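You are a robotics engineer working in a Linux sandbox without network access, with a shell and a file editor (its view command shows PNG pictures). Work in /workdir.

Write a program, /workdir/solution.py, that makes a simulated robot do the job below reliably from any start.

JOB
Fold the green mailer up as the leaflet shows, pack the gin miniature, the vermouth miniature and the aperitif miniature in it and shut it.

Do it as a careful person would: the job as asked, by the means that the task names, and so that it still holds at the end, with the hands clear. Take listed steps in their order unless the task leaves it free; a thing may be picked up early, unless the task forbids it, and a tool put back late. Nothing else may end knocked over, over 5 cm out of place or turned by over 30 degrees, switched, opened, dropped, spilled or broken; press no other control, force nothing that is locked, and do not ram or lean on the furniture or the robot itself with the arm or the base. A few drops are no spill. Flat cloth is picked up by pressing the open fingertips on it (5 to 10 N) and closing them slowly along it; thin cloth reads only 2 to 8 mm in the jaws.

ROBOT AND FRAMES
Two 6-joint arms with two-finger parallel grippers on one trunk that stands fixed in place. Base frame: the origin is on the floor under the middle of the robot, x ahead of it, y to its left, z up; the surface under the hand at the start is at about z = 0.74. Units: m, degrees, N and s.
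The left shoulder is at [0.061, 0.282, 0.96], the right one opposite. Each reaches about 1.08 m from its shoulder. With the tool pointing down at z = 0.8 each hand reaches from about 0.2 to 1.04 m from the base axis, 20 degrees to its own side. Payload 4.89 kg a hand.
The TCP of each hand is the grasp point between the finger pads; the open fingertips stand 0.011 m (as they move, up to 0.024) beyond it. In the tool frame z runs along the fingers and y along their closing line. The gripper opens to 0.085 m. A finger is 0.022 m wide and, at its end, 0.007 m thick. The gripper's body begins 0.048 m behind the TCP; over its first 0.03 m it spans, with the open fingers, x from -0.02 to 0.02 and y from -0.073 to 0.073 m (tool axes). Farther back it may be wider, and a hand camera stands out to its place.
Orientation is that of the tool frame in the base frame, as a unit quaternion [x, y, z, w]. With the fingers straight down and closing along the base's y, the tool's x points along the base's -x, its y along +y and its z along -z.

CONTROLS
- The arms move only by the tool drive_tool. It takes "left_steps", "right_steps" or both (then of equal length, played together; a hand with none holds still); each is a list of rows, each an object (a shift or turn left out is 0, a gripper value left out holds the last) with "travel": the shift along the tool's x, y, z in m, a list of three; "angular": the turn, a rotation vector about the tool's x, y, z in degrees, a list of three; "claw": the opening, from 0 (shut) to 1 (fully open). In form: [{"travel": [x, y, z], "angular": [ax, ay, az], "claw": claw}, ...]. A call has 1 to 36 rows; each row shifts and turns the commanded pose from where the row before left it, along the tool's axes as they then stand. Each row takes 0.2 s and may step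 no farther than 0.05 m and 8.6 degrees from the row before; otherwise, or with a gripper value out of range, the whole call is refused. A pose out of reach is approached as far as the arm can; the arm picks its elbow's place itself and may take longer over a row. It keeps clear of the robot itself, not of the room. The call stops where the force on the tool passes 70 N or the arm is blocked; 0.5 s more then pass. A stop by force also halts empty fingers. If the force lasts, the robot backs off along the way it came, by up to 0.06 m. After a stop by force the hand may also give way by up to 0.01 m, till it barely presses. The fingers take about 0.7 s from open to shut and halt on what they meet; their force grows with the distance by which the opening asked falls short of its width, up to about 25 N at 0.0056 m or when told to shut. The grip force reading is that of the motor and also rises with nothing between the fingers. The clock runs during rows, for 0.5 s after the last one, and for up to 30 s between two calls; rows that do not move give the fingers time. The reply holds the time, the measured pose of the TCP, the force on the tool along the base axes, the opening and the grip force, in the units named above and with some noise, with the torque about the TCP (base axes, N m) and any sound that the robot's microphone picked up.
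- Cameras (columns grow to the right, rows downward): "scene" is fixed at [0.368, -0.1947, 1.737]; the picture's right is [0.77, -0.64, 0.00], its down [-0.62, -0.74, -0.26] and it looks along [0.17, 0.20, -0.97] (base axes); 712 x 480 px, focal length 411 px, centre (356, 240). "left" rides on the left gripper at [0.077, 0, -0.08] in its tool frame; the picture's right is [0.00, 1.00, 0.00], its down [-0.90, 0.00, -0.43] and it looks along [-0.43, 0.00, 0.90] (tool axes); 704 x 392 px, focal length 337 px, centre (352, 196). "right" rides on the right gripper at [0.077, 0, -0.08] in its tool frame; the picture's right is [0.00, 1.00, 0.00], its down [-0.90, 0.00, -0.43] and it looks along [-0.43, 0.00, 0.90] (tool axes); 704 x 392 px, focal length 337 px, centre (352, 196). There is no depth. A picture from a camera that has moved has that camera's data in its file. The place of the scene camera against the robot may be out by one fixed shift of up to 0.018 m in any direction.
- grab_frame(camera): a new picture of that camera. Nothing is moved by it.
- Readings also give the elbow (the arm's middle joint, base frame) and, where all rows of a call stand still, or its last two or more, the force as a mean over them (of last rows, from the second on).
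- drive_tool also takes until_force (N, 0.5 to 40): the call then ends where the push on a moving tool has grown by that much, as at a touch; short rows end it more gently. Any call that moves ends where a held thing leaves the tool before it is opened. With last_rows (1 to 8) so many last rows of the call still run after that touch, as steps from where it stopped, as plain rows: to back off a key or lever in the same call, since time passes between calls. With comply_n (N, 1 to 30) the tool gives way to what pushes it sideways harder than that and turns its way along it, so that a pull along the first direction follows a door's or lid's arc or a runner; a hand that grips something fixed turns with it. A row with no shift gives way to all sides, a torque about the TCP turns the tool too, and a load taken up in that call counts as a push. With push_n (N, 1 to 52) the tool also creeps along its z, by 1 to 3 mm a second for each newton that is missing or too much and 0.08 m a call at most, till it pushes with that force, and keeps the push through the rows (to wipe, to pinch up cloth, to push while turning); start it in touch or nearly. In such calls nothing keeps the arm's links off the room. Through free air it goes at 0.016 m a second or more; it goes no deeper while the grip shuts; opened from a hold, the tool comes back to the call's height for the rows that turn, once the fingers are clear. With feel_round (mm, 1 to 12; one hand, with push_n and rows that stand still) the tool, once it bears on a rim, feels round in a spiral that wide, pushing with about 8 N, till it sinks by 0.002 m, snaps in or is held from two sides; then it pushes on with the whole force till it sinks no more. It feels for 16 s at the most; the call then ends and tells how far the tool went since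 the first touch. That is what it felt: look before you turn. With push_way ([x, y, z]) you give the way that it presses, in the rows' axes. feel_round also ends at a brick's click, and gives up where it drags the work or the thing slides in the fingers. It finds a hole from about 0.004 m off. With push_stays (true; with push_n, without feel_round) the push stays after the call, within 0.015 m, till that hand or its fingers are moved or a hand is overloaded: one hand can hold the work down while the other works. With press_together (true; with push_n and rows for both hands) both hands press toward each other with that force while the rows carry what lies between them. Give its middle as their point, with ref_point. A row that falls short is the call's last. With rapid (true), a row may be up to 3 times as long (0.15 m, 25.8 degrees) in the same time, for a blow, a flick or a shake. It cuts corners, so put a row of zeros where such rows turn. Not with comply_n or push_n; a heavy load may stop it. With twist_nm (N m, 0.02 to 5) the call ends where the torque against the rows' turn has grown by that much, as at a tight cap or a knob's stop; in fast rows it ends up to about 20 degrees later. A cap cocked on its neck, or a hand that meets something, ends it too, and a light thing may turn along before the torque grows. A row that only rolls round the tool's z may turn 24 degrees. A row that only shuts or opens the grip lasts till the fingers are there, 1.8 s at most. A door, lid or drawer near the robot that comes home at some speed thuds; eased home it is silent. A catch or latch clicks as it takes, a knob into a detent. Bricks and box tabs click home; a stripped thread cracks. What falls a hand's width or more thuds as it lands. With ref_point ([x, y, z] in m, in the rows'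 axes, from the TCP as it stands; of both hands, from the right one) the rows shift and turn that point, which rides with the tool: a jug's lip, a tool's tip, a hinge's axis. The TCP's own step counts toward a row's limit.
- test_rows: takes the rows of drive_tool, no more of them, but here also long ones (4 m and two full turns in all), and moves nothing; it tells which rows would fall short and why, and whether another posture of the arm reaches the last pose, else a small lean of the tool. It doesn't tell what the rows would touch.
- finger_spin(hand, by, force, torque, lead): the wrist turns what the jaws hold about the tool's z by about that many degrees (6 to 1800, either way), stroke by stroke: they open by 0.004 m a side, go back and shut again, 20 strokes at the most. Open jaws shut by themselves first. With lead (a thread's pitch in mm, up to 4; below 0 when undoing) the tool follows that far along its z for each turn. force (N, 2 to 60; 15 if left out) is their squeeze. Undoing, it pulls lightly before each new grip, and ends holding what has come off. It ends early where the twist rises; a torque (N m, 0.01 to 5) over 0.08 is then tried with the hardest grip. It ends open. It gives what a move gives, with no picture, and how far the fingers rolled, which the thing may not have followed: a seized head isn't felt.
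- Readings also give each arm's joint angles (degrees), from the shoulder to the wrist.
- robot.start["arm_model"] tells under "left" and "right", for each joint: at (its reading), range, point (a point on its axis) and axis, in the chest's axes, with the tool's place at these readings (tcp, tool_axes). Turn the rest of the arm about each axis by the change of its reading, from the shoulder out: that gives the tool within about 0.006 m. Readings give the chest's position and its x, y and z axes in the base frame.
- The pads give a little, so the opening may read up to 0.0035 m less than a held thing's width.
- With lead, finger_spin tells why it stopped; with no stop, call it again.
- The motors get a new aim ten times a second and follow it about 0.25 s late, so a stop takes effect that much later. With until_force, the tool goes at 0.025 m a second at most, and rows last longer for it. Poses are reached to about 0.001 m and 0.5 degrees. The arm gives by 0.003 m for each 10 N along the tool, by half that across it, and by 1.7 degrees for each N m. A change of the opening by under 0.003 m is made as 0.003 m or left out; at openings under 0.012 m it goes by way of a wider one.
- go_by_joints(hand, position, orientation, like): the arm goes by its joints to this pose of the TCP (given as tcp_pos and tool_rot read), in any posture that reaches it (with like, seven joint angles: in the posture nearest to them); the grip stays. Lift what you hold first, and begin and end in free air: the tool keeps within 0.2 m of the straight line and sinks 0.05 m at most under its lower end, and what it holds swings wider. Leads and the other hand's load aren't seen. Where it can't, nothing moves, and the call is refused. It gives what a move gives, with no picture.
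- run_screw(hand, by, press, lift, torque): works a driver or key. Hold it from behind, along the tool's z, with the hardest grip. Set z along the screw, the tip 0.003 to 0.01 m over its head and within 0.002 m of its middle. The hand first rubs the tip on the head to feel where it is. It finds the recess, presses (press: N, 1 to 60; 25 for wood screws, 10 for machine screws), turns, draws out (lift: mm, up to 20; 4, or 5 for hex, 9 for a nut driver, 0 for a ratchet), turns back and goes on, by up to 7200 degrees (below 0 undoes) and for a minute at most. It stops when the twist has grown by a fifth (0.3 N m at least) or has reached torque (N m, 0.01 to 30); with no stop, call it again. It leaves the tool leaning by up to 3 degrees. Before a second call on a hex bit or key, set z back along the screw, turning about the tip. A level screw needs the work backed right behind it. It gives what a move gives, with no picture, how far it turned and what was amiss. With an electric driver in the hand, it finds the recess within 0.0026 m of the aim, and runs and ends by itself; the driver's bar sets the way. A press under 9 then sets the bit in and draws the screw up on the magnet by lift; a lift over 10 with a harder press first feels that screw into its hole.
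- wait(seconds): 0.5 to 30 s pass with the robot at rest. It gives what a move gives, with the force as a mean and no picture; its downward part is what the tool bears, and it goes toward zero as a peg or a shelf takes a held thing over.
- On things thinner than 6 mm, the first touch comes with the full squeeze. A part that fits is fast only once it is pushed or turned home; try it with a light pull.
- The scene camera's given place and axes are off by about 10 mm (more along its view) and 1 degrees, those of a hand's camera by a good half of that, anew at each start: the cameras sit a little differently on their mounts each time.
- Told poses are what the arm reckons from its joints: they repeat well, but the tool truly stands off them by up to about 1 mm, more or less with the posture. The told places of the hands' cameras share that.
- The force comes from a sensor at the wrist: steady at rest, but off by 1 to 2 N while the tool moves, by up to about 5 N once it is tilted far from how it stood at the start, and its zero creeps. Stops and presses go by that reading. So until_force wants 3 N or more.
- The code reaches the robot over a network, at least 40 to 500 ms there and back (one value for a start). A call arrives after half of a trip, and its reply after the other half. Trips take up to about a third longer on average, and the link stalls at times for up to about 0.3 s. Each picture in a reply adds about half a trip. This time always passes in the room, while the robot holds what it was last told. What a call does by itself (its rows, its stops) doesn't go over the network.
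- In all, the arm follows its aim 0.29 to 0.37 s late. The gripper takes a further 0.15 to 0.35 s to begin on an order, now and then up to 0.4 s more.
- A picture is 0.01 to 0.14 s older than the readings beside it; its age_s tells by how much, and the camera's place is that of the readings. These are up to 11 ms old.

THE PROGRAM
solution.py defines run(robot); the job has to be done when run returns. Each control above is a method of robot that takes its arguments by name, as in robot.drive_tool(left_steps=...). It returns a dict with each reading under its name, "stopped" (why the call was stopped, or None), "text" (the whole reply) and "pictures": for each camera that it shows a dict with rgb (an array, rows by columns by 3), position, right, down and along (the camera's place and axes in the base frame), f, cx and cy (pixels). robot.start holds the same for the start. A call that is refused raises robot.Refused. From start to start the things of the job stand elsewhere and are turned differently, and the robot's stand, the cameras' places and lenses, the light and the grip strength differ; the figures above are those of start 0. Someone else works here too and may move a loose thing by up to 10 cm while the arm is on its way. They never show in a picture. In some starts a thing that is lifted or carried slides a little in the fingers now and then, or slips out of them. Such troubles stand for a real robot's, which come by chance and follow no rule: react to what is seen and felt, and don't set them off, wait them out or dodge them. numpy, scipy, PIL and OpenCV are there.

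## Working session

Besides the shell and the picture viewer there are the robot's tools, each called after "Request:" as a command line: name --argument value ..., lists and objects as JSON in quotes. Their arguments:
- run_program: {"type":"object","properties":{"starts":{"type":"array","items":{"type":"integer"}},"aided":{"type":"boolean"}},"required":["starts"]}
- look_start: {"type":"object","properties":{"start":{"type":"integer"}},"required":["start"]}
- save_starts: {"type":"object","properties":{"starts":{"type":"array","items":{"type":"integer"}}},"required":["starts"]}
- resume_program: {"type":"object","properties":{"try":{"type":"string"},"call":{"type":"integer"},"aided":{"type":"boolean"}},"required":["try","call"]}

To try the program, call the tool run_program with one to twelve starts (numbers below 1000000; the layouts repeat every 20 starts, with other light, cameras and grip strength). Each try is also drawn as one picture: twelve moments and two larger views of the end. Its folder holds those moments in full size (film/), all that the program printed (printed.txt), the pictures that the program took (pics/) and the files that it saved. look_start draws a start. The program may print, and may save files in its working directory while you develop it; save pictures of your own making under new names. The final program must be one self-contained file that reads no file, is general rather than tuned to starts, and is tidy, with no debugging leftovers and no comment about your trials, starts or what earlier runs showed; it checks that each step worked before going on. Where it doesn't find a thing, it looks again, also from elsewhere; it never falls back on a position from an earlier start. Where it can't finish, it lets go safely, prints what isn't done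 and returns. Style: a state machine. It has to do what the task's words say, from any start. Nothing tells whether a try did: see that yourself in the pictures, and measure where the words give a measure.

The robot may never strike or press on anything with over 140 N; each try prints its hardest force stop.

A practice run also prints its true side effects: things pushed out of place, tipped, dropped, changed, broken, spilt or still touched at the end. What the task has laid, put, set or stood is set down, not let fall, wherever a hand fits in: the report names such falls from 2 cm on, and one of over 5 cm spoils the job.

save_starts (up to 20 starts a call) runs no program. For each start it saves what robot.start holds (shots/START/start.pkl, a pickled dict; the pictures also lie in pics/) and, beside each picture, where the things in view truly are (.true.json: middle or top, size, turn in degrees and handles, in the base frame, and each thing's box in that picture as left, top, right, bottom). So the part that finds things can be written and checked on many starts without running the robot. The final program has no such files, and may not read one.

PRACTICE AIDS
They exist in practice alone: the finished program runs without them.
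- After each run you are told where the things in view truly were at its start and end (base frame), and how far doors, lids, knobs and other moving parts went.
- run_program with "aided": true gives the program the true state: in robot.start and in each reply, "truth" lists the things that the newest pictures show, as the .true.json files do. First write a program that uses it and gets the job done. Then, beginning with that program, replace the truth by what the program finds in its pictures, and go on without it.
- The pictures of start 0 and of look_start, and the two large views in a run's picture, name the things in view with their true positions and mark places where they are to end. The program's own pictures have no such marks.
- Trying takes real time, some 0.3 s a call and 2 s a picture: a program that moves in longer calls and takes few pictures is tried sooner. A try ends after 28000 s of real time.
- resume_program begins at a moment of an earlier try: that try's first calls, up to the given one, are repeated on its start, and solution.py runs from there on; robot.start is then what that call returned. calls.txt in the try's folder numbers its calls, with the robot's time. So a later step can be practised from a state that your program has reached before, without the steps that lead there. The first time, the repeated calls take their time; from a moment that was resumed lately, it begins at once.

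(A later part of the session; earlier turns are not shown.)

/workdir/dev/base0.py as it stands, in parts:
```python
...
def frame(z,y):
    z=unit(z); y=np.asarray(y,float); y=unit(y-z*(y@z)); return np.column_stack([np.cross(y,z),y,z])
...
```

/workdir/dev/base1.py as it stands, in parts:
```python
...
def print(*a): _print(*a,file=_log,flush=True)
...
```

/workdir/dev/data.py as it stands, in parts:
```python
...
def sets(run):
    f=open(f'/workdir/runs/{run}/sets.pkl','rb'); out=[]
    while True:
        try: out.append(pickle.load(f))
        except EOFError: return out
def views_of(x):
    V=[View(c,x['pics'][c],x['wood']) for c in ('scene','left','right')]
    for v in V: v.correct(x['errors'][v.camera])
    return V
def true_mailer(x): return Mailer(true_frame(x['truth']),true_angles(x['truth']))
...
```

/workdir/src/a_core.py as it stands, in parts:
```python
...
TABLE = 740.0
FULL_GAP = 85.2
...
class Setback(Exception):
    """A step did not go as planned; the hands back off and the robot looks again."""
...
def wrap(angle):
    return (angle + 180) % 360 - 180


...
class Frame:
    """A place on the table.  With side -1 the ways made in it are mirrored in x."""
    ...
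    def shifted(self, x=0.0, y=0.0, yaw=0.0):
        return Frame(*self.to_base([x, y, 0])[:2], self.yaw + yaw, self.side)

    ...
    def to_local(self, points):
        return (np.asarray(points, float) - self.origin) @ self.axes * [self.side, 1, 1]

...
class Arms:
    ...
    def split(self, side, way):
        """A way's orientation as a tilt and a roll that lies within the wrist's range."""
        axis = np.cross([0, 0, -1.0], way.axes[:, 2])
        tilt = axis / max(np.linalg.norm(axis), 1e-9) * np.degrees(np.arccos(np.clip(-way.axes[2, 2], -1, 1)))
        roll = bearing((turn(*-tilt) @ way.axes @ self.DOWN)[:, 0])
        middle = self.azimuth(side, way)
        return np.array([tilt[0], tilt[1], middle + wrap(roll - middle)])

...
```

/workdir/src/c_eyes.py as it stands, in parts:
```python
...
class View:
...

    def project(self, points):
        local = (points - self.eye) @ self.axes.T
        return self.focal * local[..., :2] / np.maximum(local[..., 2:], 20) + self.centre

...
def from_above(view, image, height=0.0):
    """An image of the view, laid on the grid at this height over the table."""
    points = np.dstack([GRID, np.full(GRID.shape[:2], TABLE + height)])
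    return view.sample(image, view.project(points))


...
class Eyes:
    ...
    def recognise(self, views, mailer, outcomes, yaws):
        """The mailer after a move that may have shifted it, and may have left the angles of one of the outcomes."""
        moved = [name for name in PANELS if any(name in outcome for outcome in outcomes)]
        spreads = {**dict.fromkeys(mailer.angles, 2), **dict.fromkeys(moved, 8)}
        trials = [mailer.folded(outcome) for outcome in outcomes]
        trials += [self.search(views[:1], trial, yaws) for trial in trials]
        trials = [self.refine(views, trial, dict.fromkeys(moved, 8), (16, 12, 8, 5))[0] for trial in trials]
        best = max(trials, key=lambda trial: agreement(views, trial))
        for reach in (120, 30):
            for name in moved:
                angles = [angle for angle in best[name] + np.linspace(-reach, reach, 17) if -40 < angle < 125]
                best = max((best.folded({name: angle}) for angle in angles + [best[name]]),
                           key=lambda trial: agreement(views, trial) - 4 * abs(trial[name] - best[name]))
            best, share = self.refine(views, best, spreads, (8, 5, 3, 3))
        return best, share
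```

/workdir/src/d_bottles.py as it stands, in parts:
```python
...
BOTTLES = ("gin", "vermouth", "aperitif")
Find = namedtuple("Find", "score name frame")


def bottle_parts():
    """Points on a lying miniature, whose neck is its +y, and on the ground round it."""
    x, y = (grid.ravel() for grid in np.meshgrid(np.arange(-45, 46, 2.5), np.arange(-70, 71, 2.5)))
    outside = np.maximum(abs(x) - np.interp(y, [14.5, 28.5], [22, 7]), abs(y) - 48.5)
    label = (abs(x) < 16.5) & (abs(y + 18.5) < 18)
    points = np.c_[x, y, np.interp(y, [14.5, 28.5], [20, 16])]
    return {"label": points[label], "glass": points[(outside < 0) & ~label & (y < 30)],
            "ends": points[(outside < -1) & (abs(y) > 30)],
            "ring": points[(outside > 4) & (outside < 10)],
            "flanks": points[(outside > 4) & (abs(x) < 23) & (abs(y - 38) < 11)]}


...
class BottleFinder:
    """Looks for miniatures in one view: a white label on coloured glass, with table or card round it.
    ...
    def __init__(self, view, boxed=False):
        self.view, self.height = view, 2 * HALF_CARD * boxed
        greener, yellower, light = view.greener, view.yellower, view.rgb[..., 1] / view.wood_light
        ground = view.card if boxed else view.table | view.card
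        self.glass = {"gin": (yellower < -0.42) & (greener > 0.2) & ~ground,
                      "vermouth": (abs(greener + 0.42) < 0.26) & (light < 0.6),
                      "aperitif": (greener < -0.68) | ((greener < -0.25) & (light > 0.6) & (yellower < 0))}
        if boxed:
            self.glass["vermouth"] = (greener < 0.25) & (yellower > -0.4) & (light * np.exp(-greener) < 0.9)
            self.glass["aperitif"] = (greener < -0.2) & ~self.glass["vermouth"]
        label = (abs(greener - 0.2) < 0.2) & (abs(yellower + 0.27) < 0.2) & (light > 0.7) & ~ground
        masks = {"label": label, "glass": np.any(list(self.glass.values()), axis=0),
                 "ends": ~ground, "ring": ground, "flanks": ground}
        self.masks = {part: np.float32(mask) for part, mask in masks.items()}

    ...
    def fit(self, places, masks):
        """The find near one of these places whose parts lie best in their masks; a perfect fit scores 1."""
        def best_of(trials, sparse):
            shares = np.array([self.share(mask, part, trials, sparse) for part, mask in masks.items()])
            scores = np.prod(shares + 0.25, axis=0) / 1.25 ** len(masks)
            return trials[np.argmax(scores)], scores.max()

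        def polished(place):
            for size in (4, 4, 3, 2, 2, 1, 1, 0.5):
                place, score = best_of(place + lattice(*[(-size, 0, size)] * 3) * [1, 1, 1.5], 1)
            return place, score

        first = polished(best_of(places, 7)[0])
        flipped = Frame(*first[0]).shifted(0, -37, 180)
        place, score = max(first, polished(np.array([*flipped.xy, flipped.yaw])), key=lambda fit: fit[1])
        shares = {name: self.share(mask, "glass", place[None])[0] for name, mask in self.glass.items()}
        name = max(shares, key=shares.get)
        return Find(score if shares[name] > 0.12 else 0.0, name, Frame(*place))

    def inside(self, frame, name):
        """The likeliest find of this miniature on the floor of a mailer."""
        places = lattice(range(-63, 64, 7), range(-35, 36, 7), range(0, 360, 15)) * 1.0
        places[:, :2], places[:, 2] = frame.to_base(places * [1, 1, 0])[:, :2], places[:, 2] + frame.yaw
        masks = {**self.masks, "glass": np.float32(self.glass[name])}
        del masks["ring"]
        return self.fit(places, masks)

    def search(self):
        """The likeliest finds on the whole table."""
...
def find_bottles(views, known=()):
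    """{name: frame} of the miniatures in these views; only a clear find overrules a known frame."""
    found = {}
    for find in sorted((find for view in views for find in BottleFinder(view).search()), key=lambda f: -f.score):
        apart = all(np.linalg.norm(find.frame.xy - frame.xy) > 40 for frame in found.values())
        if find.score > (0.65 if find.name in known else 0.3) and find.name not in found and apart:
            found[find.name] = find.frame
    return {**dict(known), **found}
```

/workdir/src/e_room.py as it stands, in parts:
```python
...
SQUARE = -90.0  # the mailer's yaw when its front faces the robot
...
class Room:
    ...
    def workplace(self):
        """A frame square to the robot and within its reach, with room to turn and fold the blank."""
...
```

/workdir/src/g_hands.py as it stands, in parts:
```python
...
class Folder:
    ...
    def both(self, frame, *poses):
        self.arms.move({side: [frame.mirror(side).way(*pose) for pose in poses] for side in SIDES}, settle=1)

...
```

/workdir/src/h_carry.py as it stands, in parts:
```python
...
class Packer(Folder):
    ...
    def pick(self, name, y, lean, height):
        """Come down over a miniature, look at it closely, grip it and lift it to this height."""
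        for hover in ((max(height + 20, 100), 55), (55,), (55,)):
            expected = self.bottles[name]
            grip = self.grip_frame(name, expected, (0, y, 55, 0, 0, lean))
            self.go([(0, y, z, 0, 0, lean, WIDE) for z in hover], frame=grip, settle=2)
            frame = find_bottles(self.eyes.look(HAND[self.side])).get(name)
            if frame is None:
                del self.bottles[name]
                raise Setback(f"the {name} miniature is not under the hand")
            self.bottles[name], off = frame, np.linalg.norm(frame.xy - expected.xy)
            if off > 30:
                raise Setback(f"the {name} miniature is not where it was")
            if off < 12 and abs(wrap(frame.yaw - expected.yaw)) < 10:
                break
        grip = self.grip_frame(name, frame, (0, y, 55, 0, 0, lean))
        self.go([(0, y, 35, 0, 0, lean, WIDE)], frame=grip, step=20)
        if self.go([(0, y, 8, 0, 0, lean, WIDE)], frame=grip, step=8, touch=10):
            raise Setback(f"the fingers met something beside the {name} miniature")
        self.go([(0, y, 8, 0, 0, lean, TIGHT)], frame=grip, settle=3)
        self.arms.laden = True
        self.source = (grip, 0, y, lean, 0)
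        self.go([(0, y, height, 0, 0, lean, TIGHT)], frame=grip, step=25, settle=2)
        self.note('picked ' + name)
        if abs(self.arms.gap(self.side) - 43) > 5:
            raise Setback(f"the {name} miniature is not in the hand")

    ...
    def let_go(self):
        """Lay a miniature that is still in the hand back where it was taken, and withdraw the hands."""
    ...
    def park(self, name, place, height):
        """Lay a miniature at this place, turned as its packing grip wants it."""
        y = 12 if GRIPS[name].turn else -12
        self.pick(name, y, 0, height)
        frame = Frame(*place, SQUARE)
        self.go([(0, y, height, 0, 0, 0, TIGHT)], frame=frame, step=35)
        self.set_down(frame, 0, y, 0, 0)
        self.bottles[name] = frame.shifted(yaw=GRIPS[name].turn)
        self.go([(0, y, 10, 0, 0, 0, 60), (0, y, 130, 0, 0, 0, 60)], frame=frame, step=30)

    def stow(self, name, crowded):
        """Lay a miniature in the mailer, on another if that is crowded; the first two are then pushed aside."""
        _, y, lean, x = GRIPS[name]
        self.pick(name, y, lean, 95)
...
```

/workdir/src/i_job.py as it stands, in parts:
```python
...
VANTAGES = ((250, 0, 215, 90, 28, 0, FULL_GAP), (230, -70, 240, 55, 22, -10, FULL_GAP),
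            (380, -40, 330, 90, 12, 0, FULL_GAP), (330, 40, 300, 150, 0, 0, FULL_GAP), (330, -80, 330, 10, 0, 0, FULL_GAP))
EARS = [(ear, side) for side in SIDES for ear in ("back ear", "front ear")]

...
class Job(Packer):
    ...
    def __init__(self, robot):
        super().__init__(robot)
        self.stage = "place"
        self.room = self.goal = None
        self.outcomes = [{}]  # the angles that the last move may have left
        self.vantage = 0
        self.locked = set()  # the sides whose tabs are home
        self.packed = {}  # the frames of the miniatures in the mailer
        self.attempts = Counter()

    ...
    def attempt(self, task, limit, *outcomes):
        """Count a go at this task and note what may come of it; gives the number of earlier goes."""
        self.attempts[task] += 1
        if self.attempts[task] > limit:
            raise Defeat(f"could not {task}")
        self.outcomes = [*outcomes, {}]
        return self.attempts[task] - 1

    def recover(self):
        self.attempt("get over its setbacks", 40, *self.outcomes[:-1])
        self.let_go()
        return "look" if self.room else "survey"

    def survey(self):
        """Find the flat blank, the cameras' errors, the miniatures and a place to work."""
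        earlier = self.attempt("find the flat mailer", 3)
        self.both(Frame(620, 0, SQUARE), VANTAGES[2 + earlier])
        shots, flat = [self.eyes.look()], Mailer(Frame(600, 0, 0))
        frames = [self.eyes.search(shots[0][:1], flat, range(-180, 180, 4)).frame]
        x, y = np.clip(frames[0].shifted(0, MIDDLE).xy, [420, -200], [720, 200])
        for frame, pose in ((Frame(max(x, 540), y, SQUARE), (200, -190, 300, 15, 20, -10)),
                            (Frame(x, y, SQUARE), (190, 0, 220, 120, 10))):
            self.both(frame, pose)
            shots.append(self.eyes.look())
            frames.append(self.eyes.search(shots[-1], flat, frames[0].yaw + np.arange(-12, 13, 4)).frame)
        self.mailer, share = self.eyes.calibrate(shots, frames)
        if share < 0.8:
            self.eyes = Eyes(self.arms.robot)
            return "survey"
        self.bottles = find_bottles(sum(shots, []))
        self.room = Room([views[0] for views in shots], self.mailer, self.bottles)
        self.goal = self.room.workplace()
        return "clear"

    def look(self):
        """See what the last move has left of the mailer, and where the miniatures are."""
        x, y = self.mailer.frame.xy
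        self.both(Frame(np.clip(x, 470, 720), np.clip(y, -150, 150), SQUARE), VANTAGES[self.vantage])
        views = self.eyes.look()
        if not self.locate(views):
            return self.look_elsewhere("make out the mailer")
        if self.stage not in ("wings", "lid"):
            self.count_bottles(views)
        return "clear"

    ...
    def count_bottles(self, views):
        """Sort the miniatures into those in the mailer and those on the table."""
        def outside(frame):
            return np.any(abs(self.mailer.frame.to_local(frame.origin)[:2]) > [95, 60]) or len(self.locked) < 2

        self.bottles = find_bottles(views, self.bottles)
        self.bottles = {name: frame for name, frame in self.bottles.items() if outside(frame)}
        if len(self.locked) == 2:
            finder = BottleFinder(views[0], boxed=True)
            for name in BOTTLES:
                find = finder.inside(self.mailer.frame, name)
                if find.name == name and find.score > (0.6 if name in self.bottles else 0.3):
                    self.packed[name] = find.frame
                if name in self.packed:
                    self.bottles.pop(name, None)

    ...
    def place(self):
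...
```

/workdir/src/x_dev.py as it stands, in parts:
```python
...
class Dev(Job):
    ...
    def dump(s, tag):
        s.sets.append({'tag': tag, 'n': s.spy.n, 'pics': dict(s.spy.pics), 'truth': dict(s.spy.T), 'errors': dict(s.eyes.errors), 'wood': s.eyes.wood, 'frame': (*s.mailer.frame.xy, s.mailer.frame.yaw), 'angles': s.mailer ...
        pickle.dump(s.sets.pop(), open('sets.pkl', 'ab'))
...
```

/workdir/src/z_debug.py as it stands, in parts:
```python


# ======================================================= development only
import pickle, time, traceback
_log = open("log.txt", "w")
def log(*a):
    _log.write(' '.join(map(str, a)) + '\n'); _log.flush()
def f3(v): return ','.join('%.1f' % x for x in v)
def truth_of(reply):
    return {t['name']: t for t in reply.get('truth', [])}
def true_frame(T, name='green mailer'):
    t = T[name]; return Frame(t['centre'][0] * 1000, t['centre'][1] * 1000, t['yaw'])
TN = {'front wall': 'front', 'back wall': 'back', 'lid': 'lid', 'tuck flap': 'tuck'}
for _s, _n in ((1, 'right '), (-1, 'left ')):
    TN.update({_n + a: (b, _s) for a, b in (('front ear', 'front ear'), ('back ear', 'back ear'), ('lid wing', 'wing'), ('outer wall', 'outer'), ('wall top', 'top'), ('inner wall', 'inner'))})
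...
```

```bash
cd /workdir; cat > dev/cams.py <<'E'
import pickle,glob,numpy as np,sys
for p in sorted(glob.glob('/workdir/shots/*/start.pkl'),key=lambda p:int(p.split('/')[-2])):
    n=int(p.split('/')[-2]); c=pickle.load(open(p,'rb'))['pictures']['scene']
    if c['along'][2]>-0.89 or len(sys.argv)>1: print(n,n%20,np.round(np.array(c['position'])*1000).tolist(),np.round(c['along'],2).tolist(),round(c['f']))
E
python3 dev/cams.py all
```

```text
0 0 [368.0, -195.0, 1737.0] [0.17, 0.2, -0.97] 411
1 1 [348.0, 254.0, 1754.0] [0.1, -0.25, -0.96] 489
2 2 [150.0, 72.0, 1703.0] [0.36, 0.0, -0.93] 556
3 3 [392.0, 82.0, 1751.0] [0.14, -0.07, -0.99] 423
4 4 [327.0, 209.0, 1708.0] [0.24, -0.15, -0.96] 546
5 5 [471.0, -56.0, 1772.0] [0.15, 0.15, -0.98] 584
6 6 [7.0, 191.0, 2039.0] [0.37, -0.12, -0.92] 659
7 7 [263.0, 63.0, 1727.0] [0.24, -0.16, -0.96] 381
8 8 [283.0, 54.0, 1724.0] [0.34, 0.04, -0.94] 572
9 9 [309.0, -18.0, 1651.0] [0.35, 0.06, -0.93] 526
10 10 [356.0, -96.0, 1736.0] [0.26, 0.3, -0.92] 610
11 11 [428.0, 109.0, 1789.0] [0.18, -0.06, -0.98] 538
12 12 [338.0, 69.0, 1719.0] [0.22, -0.01, -0.97] 500
13 13 [490.0, -50.0, 1764.0] [0.13, -0.01, -0.99] 561
14 14 [521.0, 121.0, 1736.0] [0.08, -0.16, -0.98] 410
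15 15 [526.0, -297.0, 1756.0] [0.11, 0.28, -0.95] 596
16 16 [362.0, 52.0, 1808.0] [0.1, -0.08, -0.99] 381
17 17 [361.0, 62.0, 1760.0] [0.12, -0.13, -0.98] 383
18 18 [462.0, 13.0, 1766.0] [0.13, 0.14, -0.98] 611
19 19 [395.0, -12.0, 1774.0] [0.03, 0.16, -0.99] 401
```

Request:
save_starts --starts '[53,73,93,40,41,42,43,44,45,46,47,48,49,50,51,52,54,55,56,57]'

```text
shots/53: start.pkl, pics/000_scene.true.json, pics/000_right.true.json, pics/000_left.true.json
shots/73: start.pkl, pics/000_scene.true.json, pics/000_right.true.json, pics/000_left.true.json
shots/93: start.pkl, pics/000_scene.true.json, pics/000_right.true.json, pics/000_left.true.json
shots/40: start.pkl, pics/000_scene.true.json, pics/000_right.true.json, pics/000_left.true.json
shots/41: start.pkl, pics/000_scene.true.json, pics/000_right.true.json, pics/000_left.true.json
shots/42: start.pkl, pics/000_scene.true.json, pics/000_right.true.json, pics/000_left.true.json
shots/43: start.pkl, pics/000_scene.true.json, pics/000_right.true.json, pics/000_left.true.json
shots/44: start.pkl, pics/000_scene.true.json, pics/000_right.true.json, pics/000_left.true.json
shots/45: start.pkl, pics/000_scene.true.json, pics/000_right.true.json, pics/000_left.true.json
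shots/46: start.pkl, pics/000_scene.true.json, pics/000_right.true.json, pics/000_left.true.json
shots/47: start.pkl, pics/000_scene.true.json, pics/000_right.true.json, pics/000_left.true.json
shots/48: start.pkl, pics/000_scene.true.json, pics/000_right.true.json, pics/000_left.true.json
shots/49: start.pkl, pics/000_scene.true.json, pics/000_right.true.json, pics/000_left.true.json
shots/50: start.pkl, pics/000_scene.true.json, pics/000_right.true.json, pics/000_left.true.json
shots/51: start.pkl, pics/000_scene.true.json, pics/000_right.true.json, pics/000_left.true.json
shots/52: start.pkl, pics/000_scene.true.json, pics/000_right.true.json, pics/000_left.true.json
shots/54: start.pkl, pics/000_scene.true.json, pics/000_right.true.json, pics/000_left.true.json
shots/55: start.pkl, pics/000_scene.true.json, pics/000_right.true.json, pics/000_left.true.json
shots/56: start.pkl, pics/000_scene.true.json, pics/000_right.true.json, pics/000_left.true.json
shots/57: start.pkl, pics/000_scene.true.json, pics/000_right.true.json, pics/000_left.true.json
```

```bash
cd /workdir; python3 dev/cams.py all | tail -20
```

```text
40 0 [297.0, -60.0, 2092.0] [0.24, -0.0, -0.97] 659
41 1 [126.0, 80.0, 2133.0] [0.3, 0.02, -0.95] 659
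42 2 [322.0, 219.0, 1764.0] [0.18, -0.18, -0.97] 432
43 3 [481.0, 178.0, 1725.0] [0.12, -0.24, -0.96] 403
44 4 [408.0, 106.0, 1737.0] [0.09, -0.04, -1.0] 412
45 5 [370.0, 52.0, 1756.0] [0.18, -0.04, -0.98] 455
46 6 [321.0, 236.0, 1780.0] [0.17, -0.2, -0.96] 412
47 7 [244.0, -87.0, 1722.0] [0.31, 0.14, -0.94] 477
48 8 [301.0, -91.0, 1716.0] [0.26, 0.19, -0.95] 476
49 9 [335.0, 54.0, 1672.0] [0.3, 0.03, -0.95] 533
50 10 [438.0, -3.0, 1774.0] [0.1, 0.22, -0.97] 393
51 11 [463.0, 183.0, 1805.0] [0.11, -0.14, -0.98] 567
52 12 [210.0, 105.0, 1690.0] [0.37, -0.0, -0.93] 551
53 13 [431.0, -232.0, 1731.0] [0.16, 0.17, -0.97] 464
54 14 [317.0, -155.0, 1702.0] [0.33, 0.15, -0.93] 536
55 15 [464.0, 123.0, 1800.0] [0.13, -0.17, -0.98] 448
56 16 [377.0, -92.0, 1777.0] [0.11, 0.01, -0.99] 479
57 17 [229.0, 79.0, 1715.0] [0.31, -0.13, -0.94] 442
73 13 [491.0, 20.0, 1762.0] [0.11, -0.1, -0.99] 531
93 13 [334.0, 80.0, 1716.0] [0.3, -0.18, -0.94] 574
```

Request:
save_starts --starts '[58,59,60,61,62,63,64,65,66,67,68,69,70,71,72,74,75,76,77,78]'

```text
shots/58: start.pkl, pics/000_scene.true.json, pics/000_right.true.json, pics/000_left.true.json
shots/59: start.pkl, pics/000_scene.true.json, pics/000_right.true.json, pics/000_left.true.json
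shots/60: start.pkl, pics/000_scene.true.json, pics/000_right.true.json, pics/000_left.true.json
shots/61: start.pkl, pics/000_scene.true.json, pics/000_right.true.json, pics/000_left.true.json
shots/62: start.pkl, pics/000_scene.true.json, pics/000_right.true.json, pics/000_left.true.json
shots/63: start.pkl, pics/000_scene.true.json, pics/000_right.true.json, pics/000_left.true.json
shots/64: start.pkl, pics/000_scene.true.json, pics/000_right.true.json, pics/000_left.true.json
shots/65: start.pkl, pics/000_scene.true.json, pics/000_right.true.json, pics/000_left.true.json
shots/66: start.pkl, pics/000_scene.true.json, pics/000_right.true.json, pics/000_left.true.json
shots/67: start.pkl, pics/000_scene.true.json, pics/000_right.true.json, pics/000_left.true.json
shots/68: start.pkl, pics/000_scene.true.json, pics/000_right.true.json, pics/000_left.true.json
shots/69: start.pkl, pics/000_scene.true.json, pics/000_right.true.json, pics/000_left.true.json
shots/70: start.pkl, pics/000_scene.true.json, pics/000_right.true.json, pics/000_left.true.json
shots/71: start.pkl, pics/000_scene.true.json, pics/000_right.true.json, pics/000_left.true.json
shots/72: start.pkl, pics/000_scene.true.json, pics/000_right.true.json, pics/000_left.true.json
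shots/74: start.pkl, pics/000_scene.true.json, pics/000_right.true.json, pics/000_left.true.json
shots/75: start.pkl, pics/000_scene.true.json, pics/000_right.true.json, pics/000_left.true.json
shots/76: start.pkl, pics/000_scene.true.json, pics/000_right.true.json, pics/000_left.true.json
shots/77: start.pkl, pics/000_scene.true.json, pics/000_right.true.json, pics/000_left.true.json
shots/78: start.pkl, pics/000_scene.true.json, pics/000_right.true.json, pics/000_left.true.json
```

```bash
cd /workdir; python3 dev/cams.py; python3 - <<'E'
import pickle,numpy as np,cv2
x=pickle.load(open('/workdir/runs/086_start33/sets.pkl','rb')); print(x['errors'])
cv2.imwrite('/workdir/v/a.jpg',np.vstack([x['pics'][c]['rgb'][:,:704,::-1] for c in ('scene','left')]))
E
```

```text
{'scene': array([  7.54908014,  11.96247054, -15.8282825 ,  -0.33783449,
        -0.13229032,   0.07565725]), 'left': array([-0.4866438 ,  2.12632816,  0.20131058, -0.11793692, -0.37263301,
       -0.12525918]), 'right': array([-1.92700747,  3.31681278, -8.08007896,  0.32090291,  0.22099002,
       -0.18220865])}
```

View /workdir/v/a.jpg

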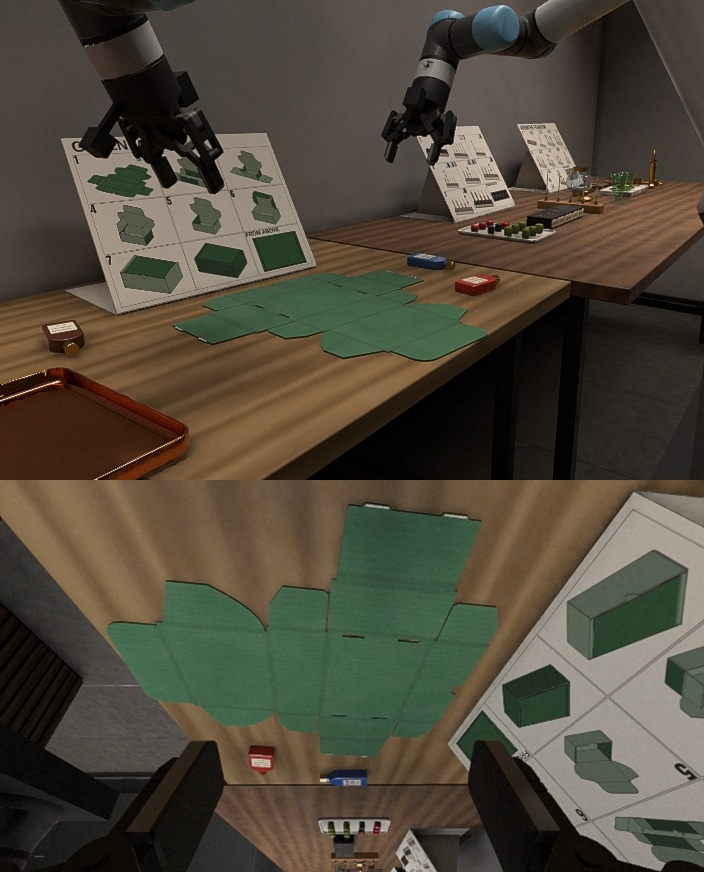

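```bash
cd /workdir; cat dev/vt9.py; cat > /tmp/t.py <<'E'
import sys; sys.path.insert(0,'/workdir/dev')
from data import *
import zlib
ims=[]
for run in ('086_start33',):
    S=pickle.load(open(f'/workdir/runs/{run}/saved.pkl','rb')); d=pickle.loads(zlib.decompress(S[sorted(S)[1]]))
    R=d['room'][1]; print(R['front'],d['goal'],d['bottles'])
    x=sets(run)[0]; V=views_of(x)
    for v in V:
        im=np.dstack([from_above(v,v.rgb[...,k]) for k in (2,1,0)]); 
        c=cv2.findContours(np.uint8(R['bare']),cv2.RETR_LIST,cv2.CHAIN_APPROX_NONE)[0]; im=np.uint8(np.clip(im*1.4,0,255)).copy(); cv2.drawContours(im,c,-1,(0,0,255),1); ims.append(im[::-1,::-1])
cv2.imwrite('/workdir/v/a.jpg',np.hstack(ims))
E
python3 /tmp/t.py
```

```text
import sys; sys.path.insert(0,'/workdir/dev')
from data import *
for run in sys.argv[1:]:
    print(run)
    for x in sets(run):
        if x['tag'] !="pack": continue
        V=views_of(x); T=true_mailer(x); B=BottleFinder(V[0],True); out=[]; t=time.time()
        for n in BOTTLES:
            f=B.inside(T.frame,n); tf=true_frame(x['truth'],n+' miniature'); inb=np.all(abs(T.frame.to_local(tf.origin)[:2])<70)
            d=T.frame.to_local(f.frame.origin)-T.frame.to_local(tf.origin)
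            out.append('%s%s %.2f'%(n[0].upper() if inb else n[0],f.name[0],f.score)+(' (%.0f,%.0f,%.0f)'%(*d[:2],wrap(f.frame.yaw-tf.yaw)) if inb else ''))
        print('  ',x['n'],' | '.join(out))
444.0 ('#F', np.float64(592.0), np.float64(-12.0), -90.0) {'gin': ('#F', np.float64(659.5), np.float64(132.0), 234.75), 'aperitif': ('#F', np.float64(555.0), np.float64(-328.0), 168.75), 'vermouth': ('#F', np.float64(871.4635852086811), np.float64(264.39326021621696), 432.0)}
```

View /workdir/v/a.jpg

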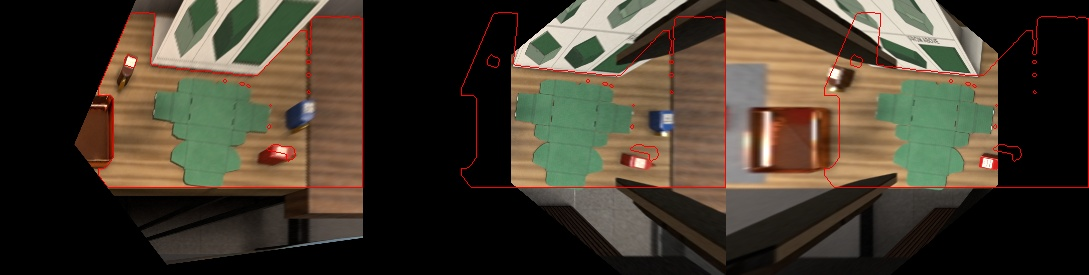

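```bash
cd /workdir; cat > dev/vt9.py <<'E'
import sys; sys.path.insert(0,'/workdir/dev')
from data import *
import data
from multiprocessing import Pool
def one(run):
    out=[]
    for x in sets(run):
        if x['tag'] !="pack": continue
        T=true_mailer(x)
        for v in views_of(x):
            B=BottleFinder(v,True)
            for n in BOTTLES:
                f=B.inside(T.frame,n); tf=true_frame(x['truth'],n+' miniature'); inb=np.all(abs(T.frame.to_local(tf.origin)[:2])<70)
                out.append((run,x['n'],v.camera,n,inb,float(f.score) if f.name==n else 0,np.linalg.norm(f.frame.xy-tf.xy),abs(wrap(f.frame.yaw-tf.yaw)),T.frame.to_local(tf.origin)[0]))
    return out
runs=[os.path.basename(os.path.dirname(p)) for p in sorted(glob.glob('/workdir/runs/%s*/sets.pkl'%(sys.argv[1] if len(sys.argv)>1 else '08[0456]')))]
with Pool(2) as P: R=sum(P.map(one,runs),[])
pickle.dump(R,open('/tmp/box.pkl','wb'))
for cam in ('scene','left','right'):
  for n in BOTTLES:
    i=[a for a in R if a[2]==cam and a[3]==n and a[4]]; o=[a for a in R if a[2]==cam and a[3]==n and not a[4]]
    print(cam,n,'in',len(i),np.percentile([a[5] for a in i],[0,10,50,100]).round(2).tolist(),'err',np.percentile([a[6] for a in i if a[5]>.3] or [0],[50,90,100]).round().tolist(),'out',len(o),max([a[5] for a in o],default=0))
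E
time python3 dev/vt9.py
```

```text
scene gin in 57 [0.88, 0.9, 0.96, 0.99] err [2.0, 3.0, 4.0] out 1 0
scene vermouth in 36 [0.76, 0.83, 0.9, 0.94] err [1.0, 3.0, 4.0] out 22 0.10500890016555786
scene aperitif in 18 [0.78, 0.82, 0.87, 0.93] err [2.0, 3.0, 4.0] out 40 0
left gin in 57 [0.57, 0.61, 0.85, 0.94] err [7.0, 32.0, 36.0] out 1 0
left vermouth in 36 [0.0, 0.0, 0.0, 0.0] err [0.0, 0.0, 0.0] out 22 0.08743911981582642
left aperitif in 18 [0.54, 0.55, 0.57, 0.63] err [3.0, 5.0, 6.0] out 40 0
right gin in 57 [0.0, 0.0, 0.0, 0.0] err [0.0, 0.0, 0.0] out 1 0
right vermouth in 36 [0.54, 0.58, 0.71, 0.9] err [20.0, 31.0, 32.0] out 22 0.0934673547744751
right aperitif in 18 [0.55, 0.56, 0.6, 0.66] err [2.0, 4.0, 4.0] out 40 0
real	0m15.547s
user	0m25.180s
sys	0m3.180s
```

```bash
cd /workdir; python3 - <<'E'
import re
def sub(f,a,b):
    s=open(f).read(); assert s.count(a)==1,(f,a,s.count(a)); open(f,'w').write(s.replace(a,b))
sub('src/c_eyes.py','''    def project(self, points):
''','''    def steepness(self, frame):
        """The sine of the angle at which the camera looks down on this place."""
        return (self.eye[2] - TABLE) / np.linalg.norm(self.eye - frame.origin)

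    def project(self, points):
''')
sub('src/c_eyes.py','''        trials += [self.search(views[:1], trial, yaws) for trial in trials]
''','''        steepest = max(views, key=lambda view: view.steepness(mailer.frame))
        trials += [self.search([steepest], trial, yaws) for trial in trials]
''')
sub('src/d_bottles.py','''Find = namedtuple("Find", "score name frame")
''','''LABEL = -18.5  # y of a miniature's label
Find = namedtuple("Find", "score name frame")
''')
sub('src/d_bottles.py','abs(y + 18.5) < 18','abs(y - LABEL) < 18')
sub('src/d_bottles.py','shifted(0, -37, 180)','shifted(0, 2 * LABEL, 180)')
sub('src/d_bottles.py','''    """{name: frame} of the miniatures in these views; only a clear find overrules a known frame."""
''','''    """{name: frame} of the miniatures in these views; a known frame stays unless its label is clearly elsewhere."""
''')
sub('src/d_bottles.py','''            found[find.name] = find.frame
    return {**dict(known), **found}
''','''            found[find.name] = find.frame
    for name, frame in dict(known).items():
        if np.linalg.norm(found.get(name, frame).shifted(0, LABEL).xy - frame.shifted(0, LABEL).xy) < 20:
            found[name] = frame
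    return found
''')
sub('src/h_carry.py','''            self.bottles[name], off = frame, np.linalg.norm(frame.xy - expected.xy)
            if off > 30:
                raise Setback(f"the {name} miniature is not where it was")
            if off < 12 and abs(wrap(frame.yaw - expected.yaw)) < 10:
''','''            self.bottles[name] = frame
            off, turned = np.linalg.norm(frame.xy - expected.xy), abs(wrap(frame.yaw - expected.yaw))
            if off > 30 or turned > 30:
                raise Setback(f"the {name} miniature does not lie as expected")
            if off < 12 and turned < 10:
''')
sub('src/i_job.py','''EARS = [''','''OVERHEAD = (115, -40, 200, 0, 0, 15, FULL_GAP)  # the hands' cameras see the mailer's floor from here
EARS = [''')
sub('src/i_job.py','''        self.vantage = 0
        self.locked''','''        self.vantage = 0
        self.sees_in = True  # whether the scene camera sees over the mailer's walls
        self.locked''')
sub('src/i_job.py','''        self.goal = self.room.workplace()
''','''        self.goal = self.room.workplace()
        self.sees_in = shots[0][0].steepness(self.goal) > 0.85
''')
sub('src/i_job.py','''        self.both(Frame(np.clip(x, 470, 720), np.clip(y, -150, 150), SQUARE), VANTAGES[self.vantage])
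''','''        peer = self.stage == "pack" and not self.sees_in and not self.vantage
        self.both(Frame(np.clip(x, 470, 720), np.clip(y, -150, 150), SQUARE), OVERHEAD if peer else VANTAGES[self.vantage])
''')
sub('src/i_job.py','''            finder = BottleFinder(views[0], boxed=True)
            for name in BOTTLES:
                find = finder.inside(self.mailer.frame, name)
                if find.name == name and find.score > (0.6 if name in self.bottles else 0.3):
''','''            finders = [BottleFinder(view, boxed=True) for view in views]
            for name in BOTTLES:
                find = max((finder.inside(self.mailer.frame, name) for finder in finders), key=lambda f: f.score)
                if find.score > (0.6 if name in self.bottles else 0.3):
''')
sub('src/d_bottles.py','''        return self.fit(places, masks)
''','''        find = self.fit(places, masks)
        return find if find.name == name else find._replace(score=0.0)
''')
sub('src/i_job.py','''        self.attempt("get over its setbacks", 40, *self.outcomes[:-1])
        self.let_go()
''','''        earlier = self.attempt("get over its setbacks", 40, *self.outcomes[:-1])
        self.let_go()
        if len(self.bottles) + len(self.packed) < len(BOTTLES):
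            self.vantage = earlier % len(VANTAGES)
''')
E
python3 - <<'E'
import pickle,glob,numpy as np
for p in glob.glob('/workdir/shots/*/start.pkl'):
    e=np.array(pickle.load(open(p,'rb'))['pictures']['scene']['position'])*1000
    s=[(e[2]-740)/np.linalg.norm(e-[x,0,740]) for x in (460,650)]
    if min(s)<0.91: print(p,np.round(s,2))
E
dev/mk -q
```

```text
/workdir/shots/64/start.pkl [0.94 0.89]
/workdir/shots/2/start.pkl [0.95 0.89]
/workdir/shots/6/start.pkl [0.94 0.89]
/workdir/shots/52/start.pkl [0.96 0.9 ]
/workdir/shots/66/start.pkl [0.96 0.9 ]
```

Request:
run_program --starts '[33]' --aided true

```text
start 33: the program ran to its end; ended at 838 s after 388 calls; force stops 0; side effects: none; picture: runs/089_start33/film.png
truly, at the start (base frame, m): green mailer middle [0.745, -0.091, 0.742], turned 83.0 degrees; gin miniature middle [0.658, 0.134, 0.75], turned -125.0 degrees; green mailer inside top [0.741, -0.091, 0.743], turned 83.0 degrees; vermouth miniature middle [0.874, 0.263, 0.75], turned 71.0 degrees; aperitif miniature middle [0.556, -0.328, 0.75], turned 170.0 degrees; green mailer left inner wall middle [0.72, -0.287, 0.742], turned to -0.0 degrees (shut 90.0, open 0.0); green mailer left wall top middle [0.725, -0.252, 0.742], turned to -0.0 degrees (shut 90.0, open 0.0); green mailer left outer wall middle [0.729, -0.216, 0.742], turned to 0.0 degrees (shut 90.0, open 0.0); green mailer right lid wing middle [0.577, 0.037, 0.742], turned to -0.0 degrees (shut 90.0, open 0.0); green mailer left back ear middle [0.641, -0.195, 0.742], turned to -0.0 degrees (shut 90.0, open 0.0); green mailer left front ear middle [0.82, -0.218, 0.742], turned to -0.0 degrees (shut 90.0, open 0.0); green mailer right back ear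 middle [0.669, 0.035, 0.742], turned to -0.0 degrees (shut 90.0, open 0.0); green mailer right inner wall middle [0.769, 0.104, 0.742], turned to -0.0 degrees (shut 90.0, open 0.0); green mailer right wall top middle [0.764, 0.069, 0.742], turned to -0.0 degrees (shut 90.0, open 0.0); green mailer left lid wing middle [0.551, -0.174, 0.742], turned to -0.0 degrees (shut 90.0, open 0.0); green mailer right outer wall middle [0.76, 0.034, 0.742], turned to 0.0 degrees (shut 90.0, open 0.0)
truly, at the end (base frame, m): green mailer middle [0.605, -0.01, 0.741], turned -87.0 degrees; green mailer right wall top middle [0.609, -0.1, 0.807], turned to 87.2 degrees (shut 90.0, open 0.0); green mailer left wall top middle [0.601, 0.08, 0.807], turned to 86.6 degrees (shut 90.0, open 0.0); green mailer right outer wall middle [0.61, -0.104, 0.774], turned to 89.6 degrees (shut 90.0, open 0.0); green mailer left outer wall middle [0.601, 0.083, 0.774], turned to 89.6 degrees (shut 90.0, open 0.0); green mailer right lid wing middle [0.61, -0.092, 0.78], turned to 89.9 degrees (shut 90.0, open 0.0); green mailer left lid wing middle [0.603, 0.071, 0.78], turned to 90.5 degrees (shut 90.0, open 0.0); green mailer right inner wall middle [0.609, -0.097, 0.775], turned to 92.2 degrees (shut 90.0, open 0.0); green mailer left inner wall middle [0.601, 0.076, 0.775], turned to 92.7 degrees (shut 90.0, open 0.0); copper tray middle [0.645, 0.445, 0.751], turned -90.0 degrees; green mailer lid middle [0.606, -0.01, 0.804], turned to 91.5 degrees (shut 90.0, open 0.0); green mailer back wall middle [0.664, -0.008, 0.774], turned to 90.8 degrees (shut 90.0, open 0.0); green mailer front wall middle [0.546, -0.013, 0.774], turned to 89.6 degrees (shut 90.0, open 0.0)
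truly, parts that move: green mailer left inner wall turns from 90 (shut) to 0 (open) degrees: -0 at the start, -0.1 to 108.1 on the way, 92.7 at the end; green mailer left wall top turns from 90 (shut) to 0 (open) degrees: -0 at the start, -0 to 99.4 on the way, 86.6 at the end; green mailer left outer wall turns from 90 (shut) to 0 (open) degrees: 0 at the start, -0.1 to 90.4 on the way, 89.6 at the end; green mailer right lid wing turns from 90 (shut) to 0 (open) degrees: -0 at the start, -0 to 171.7 on the way, 89.9 at the end; green mailer left back ear turns from 90 (shut) to 0 (open) degrees: -0 at the start, -24.7 to 161.2 on the way, 89.5 at the end; green mailer left front ear turns from 90 (shut) to 0 (open) degrees: -0 at the start, -27.3 to 162.2 on the way, 89.5 at the end; green mailer right back ear turns from 90 (shut) to 0 (open) degrees: -0 at the start, -24.7 to 160.3 on the way, 89.5 at the end; green mailer right inner wall turns from 90 (shut) to 0 (open) degrees: -0 at the start, -0 to 100.3 on the way, 92.2 at the end
```

```bash
cd /workdir; cat runs/089_start33/log.txt | cut -c1-220
```

```text
#29 place 744,-90,83  || err 1.0,1.1,-0.0   
#45 place 744,-90,83  || err 1.0,1.1,-0.1   
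#56 place 680,-70,32  || err 0.3,1.3,0.4   
#67 place 586,-18,-84  || err -1.2,-0.9,-0.3   
#77 place 589,-12,-90  || err -0.5,-0.9,-0.1   
#107 walls 598,-11,-88 B=38 F=43 || err -1.3,-0.1,-0.4 B=38 F=44  
#130 upright 605,-10,-86 B=85 F=88 lBE=-11 lFE=-13 rBE=-11 rFE=-12 || err -1.3,-0.9,-0.1 B=84 F=88 lBE=-10 lFE=-12 rBE=-10 rFE=-12  
#146 ears 605,-10,-86 B=78 F=80 rBE=86 rFE=85 || err -1.0,-0.5,-0.2 B=77 F=80 rBE=87 rFE=85  
#162 ears 606,-10,-86 lBE=88 lFE=84 || err -1.3,-1.0,-0.1 lBE=88 lFE=85  
#178 square 606,-10,-86 B=88 F=89 || err -1.0,-0.8,-0.2 B=87 F=88  
#200 sides 607,-10,-86 rI=10 rT=12 || err -1.1,0.0,-0.1 rI=2 rO=15 rT=17  
#228 sides 608,-9,-86 rI=90 rO=89 rT=91 || err -0.3,-0.3,0.0 rBE=90 rFE=90 rI=92 rO=90 rT=87  heard: click, click
#250 sides 608,-8,-86 lI=8 lT=12 || err -1.9,-0.6,-0.0 lI=2 lO=14 lT=18  
#278 sides 610,-10,-86 lI=90 lO=88 lT=90 || err -0.2,-0.4,-0.2 B=89 lBE=90 lFE=90 lI=93 lO=90 lT=87  heard: click, click
#298 pack 609,-10,-86  || err 0.3,-0.7,-0.4  g 50,6,13/-180 
    gin in 49,4/-180
#318 pack 610,-11,-86  || err 0.8,-0.5,-0.3  g 50,5,13/-180 v -52,4,13/-180 
    vermouth in -51,3/-179
#336 pack 609,-11,-86  || err 0.5,-0.7,-0.3  g 50,5,13/-180 v -51,4,13/-180 a 1,3,13/0 
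#340 pack 610,-10,-86  || err 0.5,-0.0,-0.1  g 50,5,13/-180 v -51,3,13/-180 a 1,2,13/0 
    aperitif in -0,4/-4
#351 wings 609,-11,-86 rW=91 || err 0.7,-0.9,-0.2 F=90 rW=90  
#362 wings 606,-10,-86 lW=91 || err 0.5,0.3,0.0 lW=91  
#388 lid 605,-11,-87 L=88 T=89 || err 1.4,0.0,-0.2 B=91 L=92 T=88  
END done t=838 {'lay the blank square': 3}
```

View /workdir/runs/089_start33/film.png

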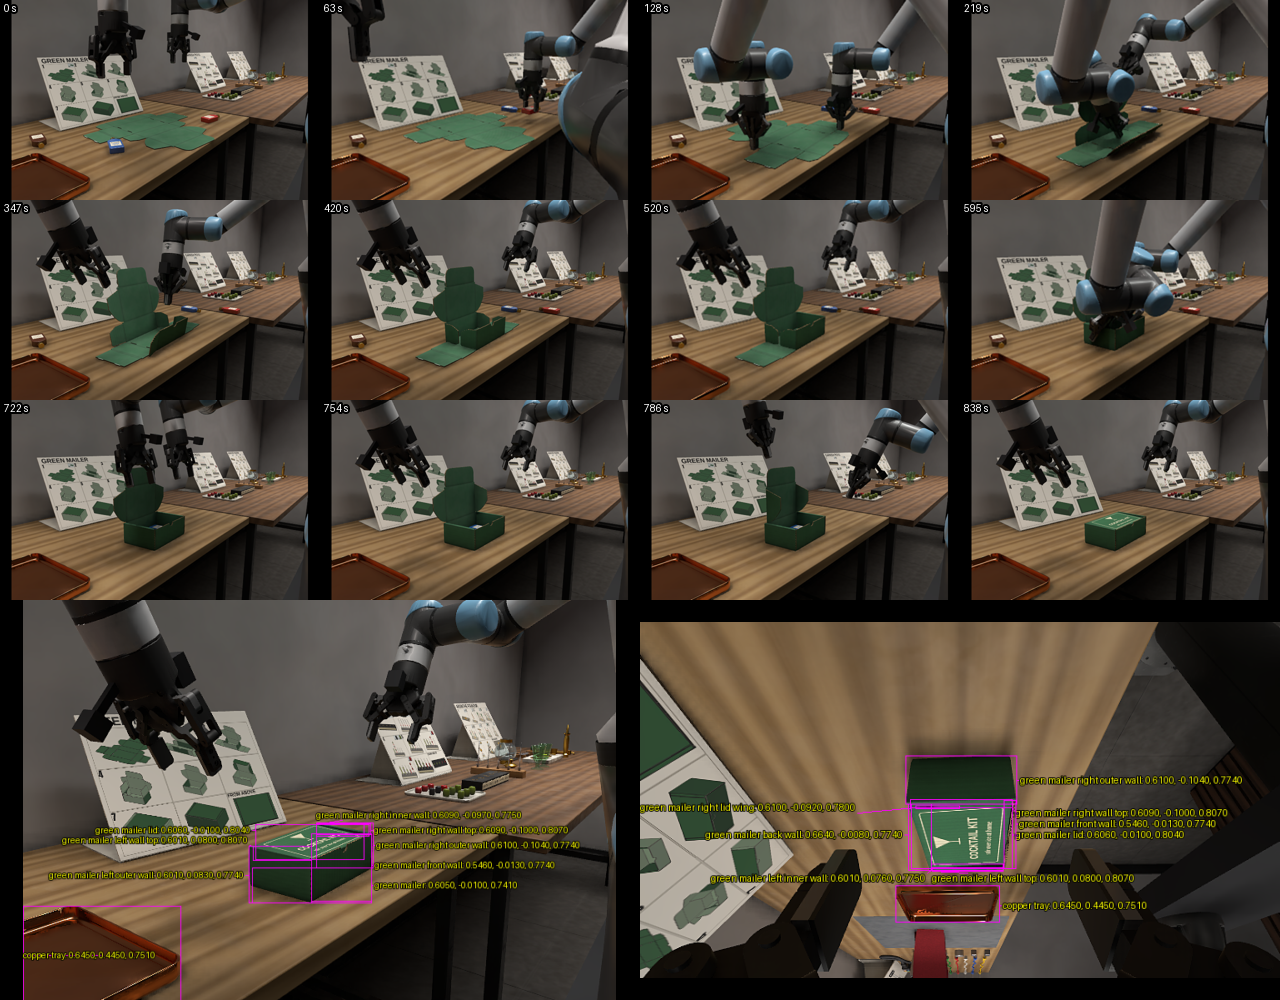

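```bash
cd /workdir; cat > /tmp/t.py <<'E'
import sys; sys.path.insert(0,'/workdir/dev')
from data import *
x=[x for x in sets('089_start33') if x['n']==336][0]; T=true_mailer(x); ims=[]
for v in views_of(x)[1:]:
    B=BottleFinder(v,True); print(v.camera,[(f.name,round(float(f.score),2)) for f in (B.inside(T.frame,n) for n in BOTTLES)])
    ims.append(np.vstack([np.uint8(np.clip(v.rgb[:,:,::-1]*1.5,0,255)),np.uint8(255*np.dstack([B.masks['label'],B.glass['vermouth'],B.glass['aperitif']]))]))
cv2.imwrite('/workdir/v/a.jpg',cv2.resize(np.hstack(ims),None,fx=.7,fy=.7))
E
python3 /tmp/t.py
```

```text
left [('gin', 0.65), ('vermouth', 1.0), ('vermouth', 0.0)]
right [('gin', 0.97), ('vermouth', 1.0), ('vermouth', 0.0)]
```

View /workdir/v/a.jpg

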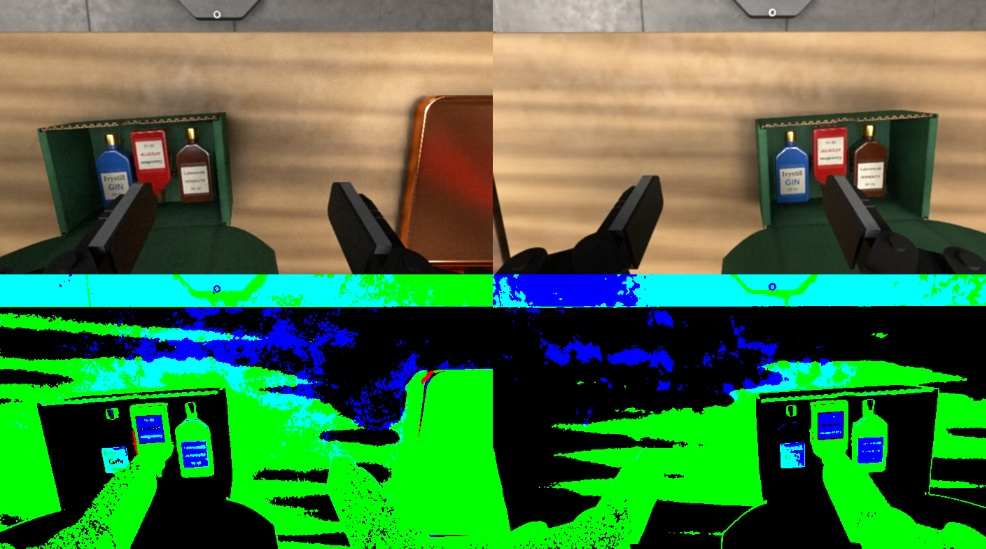

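```bash
cd /workdir; python3 - <<'E'
def sub(f,a,b):
    s=open(f).read(); assert s.count(a)==1,(f,a,s.count(a)); open(f,'w').write(s.replace(a,b))
sub('src/d_bottles.py','(greener < 0.25) & (yellower > -0.4)','(abs(greener + 0.25) < 0.5) & (yellower > -0.4)')
sub('src/i_job.py','(115, -40, 200, 0, 0, 15, FULL_GAP)','(115, -40, 200, 0, 0, 15)')
E
python3 dev/vt9.py '08[04569]'; python3 /tmp/t.py
```

```text
scene gin in 61 [0.28, 0.89, 0.96, 0.99] err [2.0, 3.0, 4.0] out 1 0
scene vermouth in 39 [0.0, 0.79, 0.9, 0.94] err [1.0, 3.0, 4.0] out 23 0.10500890016555786
scene aperitif in 20 [0.0, 0.7, 0.86, 0.93] err [2.0, 3.0, 4.0] out 42 0
left gin in 61 [0.57, 0.61, 0.79, 0.94] err [7.0, 32.0, 36.0] out 1 0
left vermouth in 39 [0.0, 0.0, 0.0, 1.0] err [1.0, 2.0, 2.0] out 23 0.37883245944976807
left aperitif in 20 [0.47, 0.56, 0.59, 0.67] err [3.0, 5.0, 6.0] out 42 0
right gin in 61 [0.0, 0.0, 0.0, 0.97] err [2.0, 2.0, 2.0] out 1 0
right vermouth in 39 [0.51, 0.54, 0.74, 1.0] err [11.0, 33.0, 37.0] out 23 0.21252559125423431
right aperitif in 20 [0.44, 0.57, 0.62, 0.69] err [2.0, 4.0, 5.0] out 42 0
left [('gin', 0.65), ('vermouth', 1.0), ('aperitif', 0.47)]
right [('gin', 0.97), ('vermouth', 1.0), ('aperitif', 0.44)]
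```

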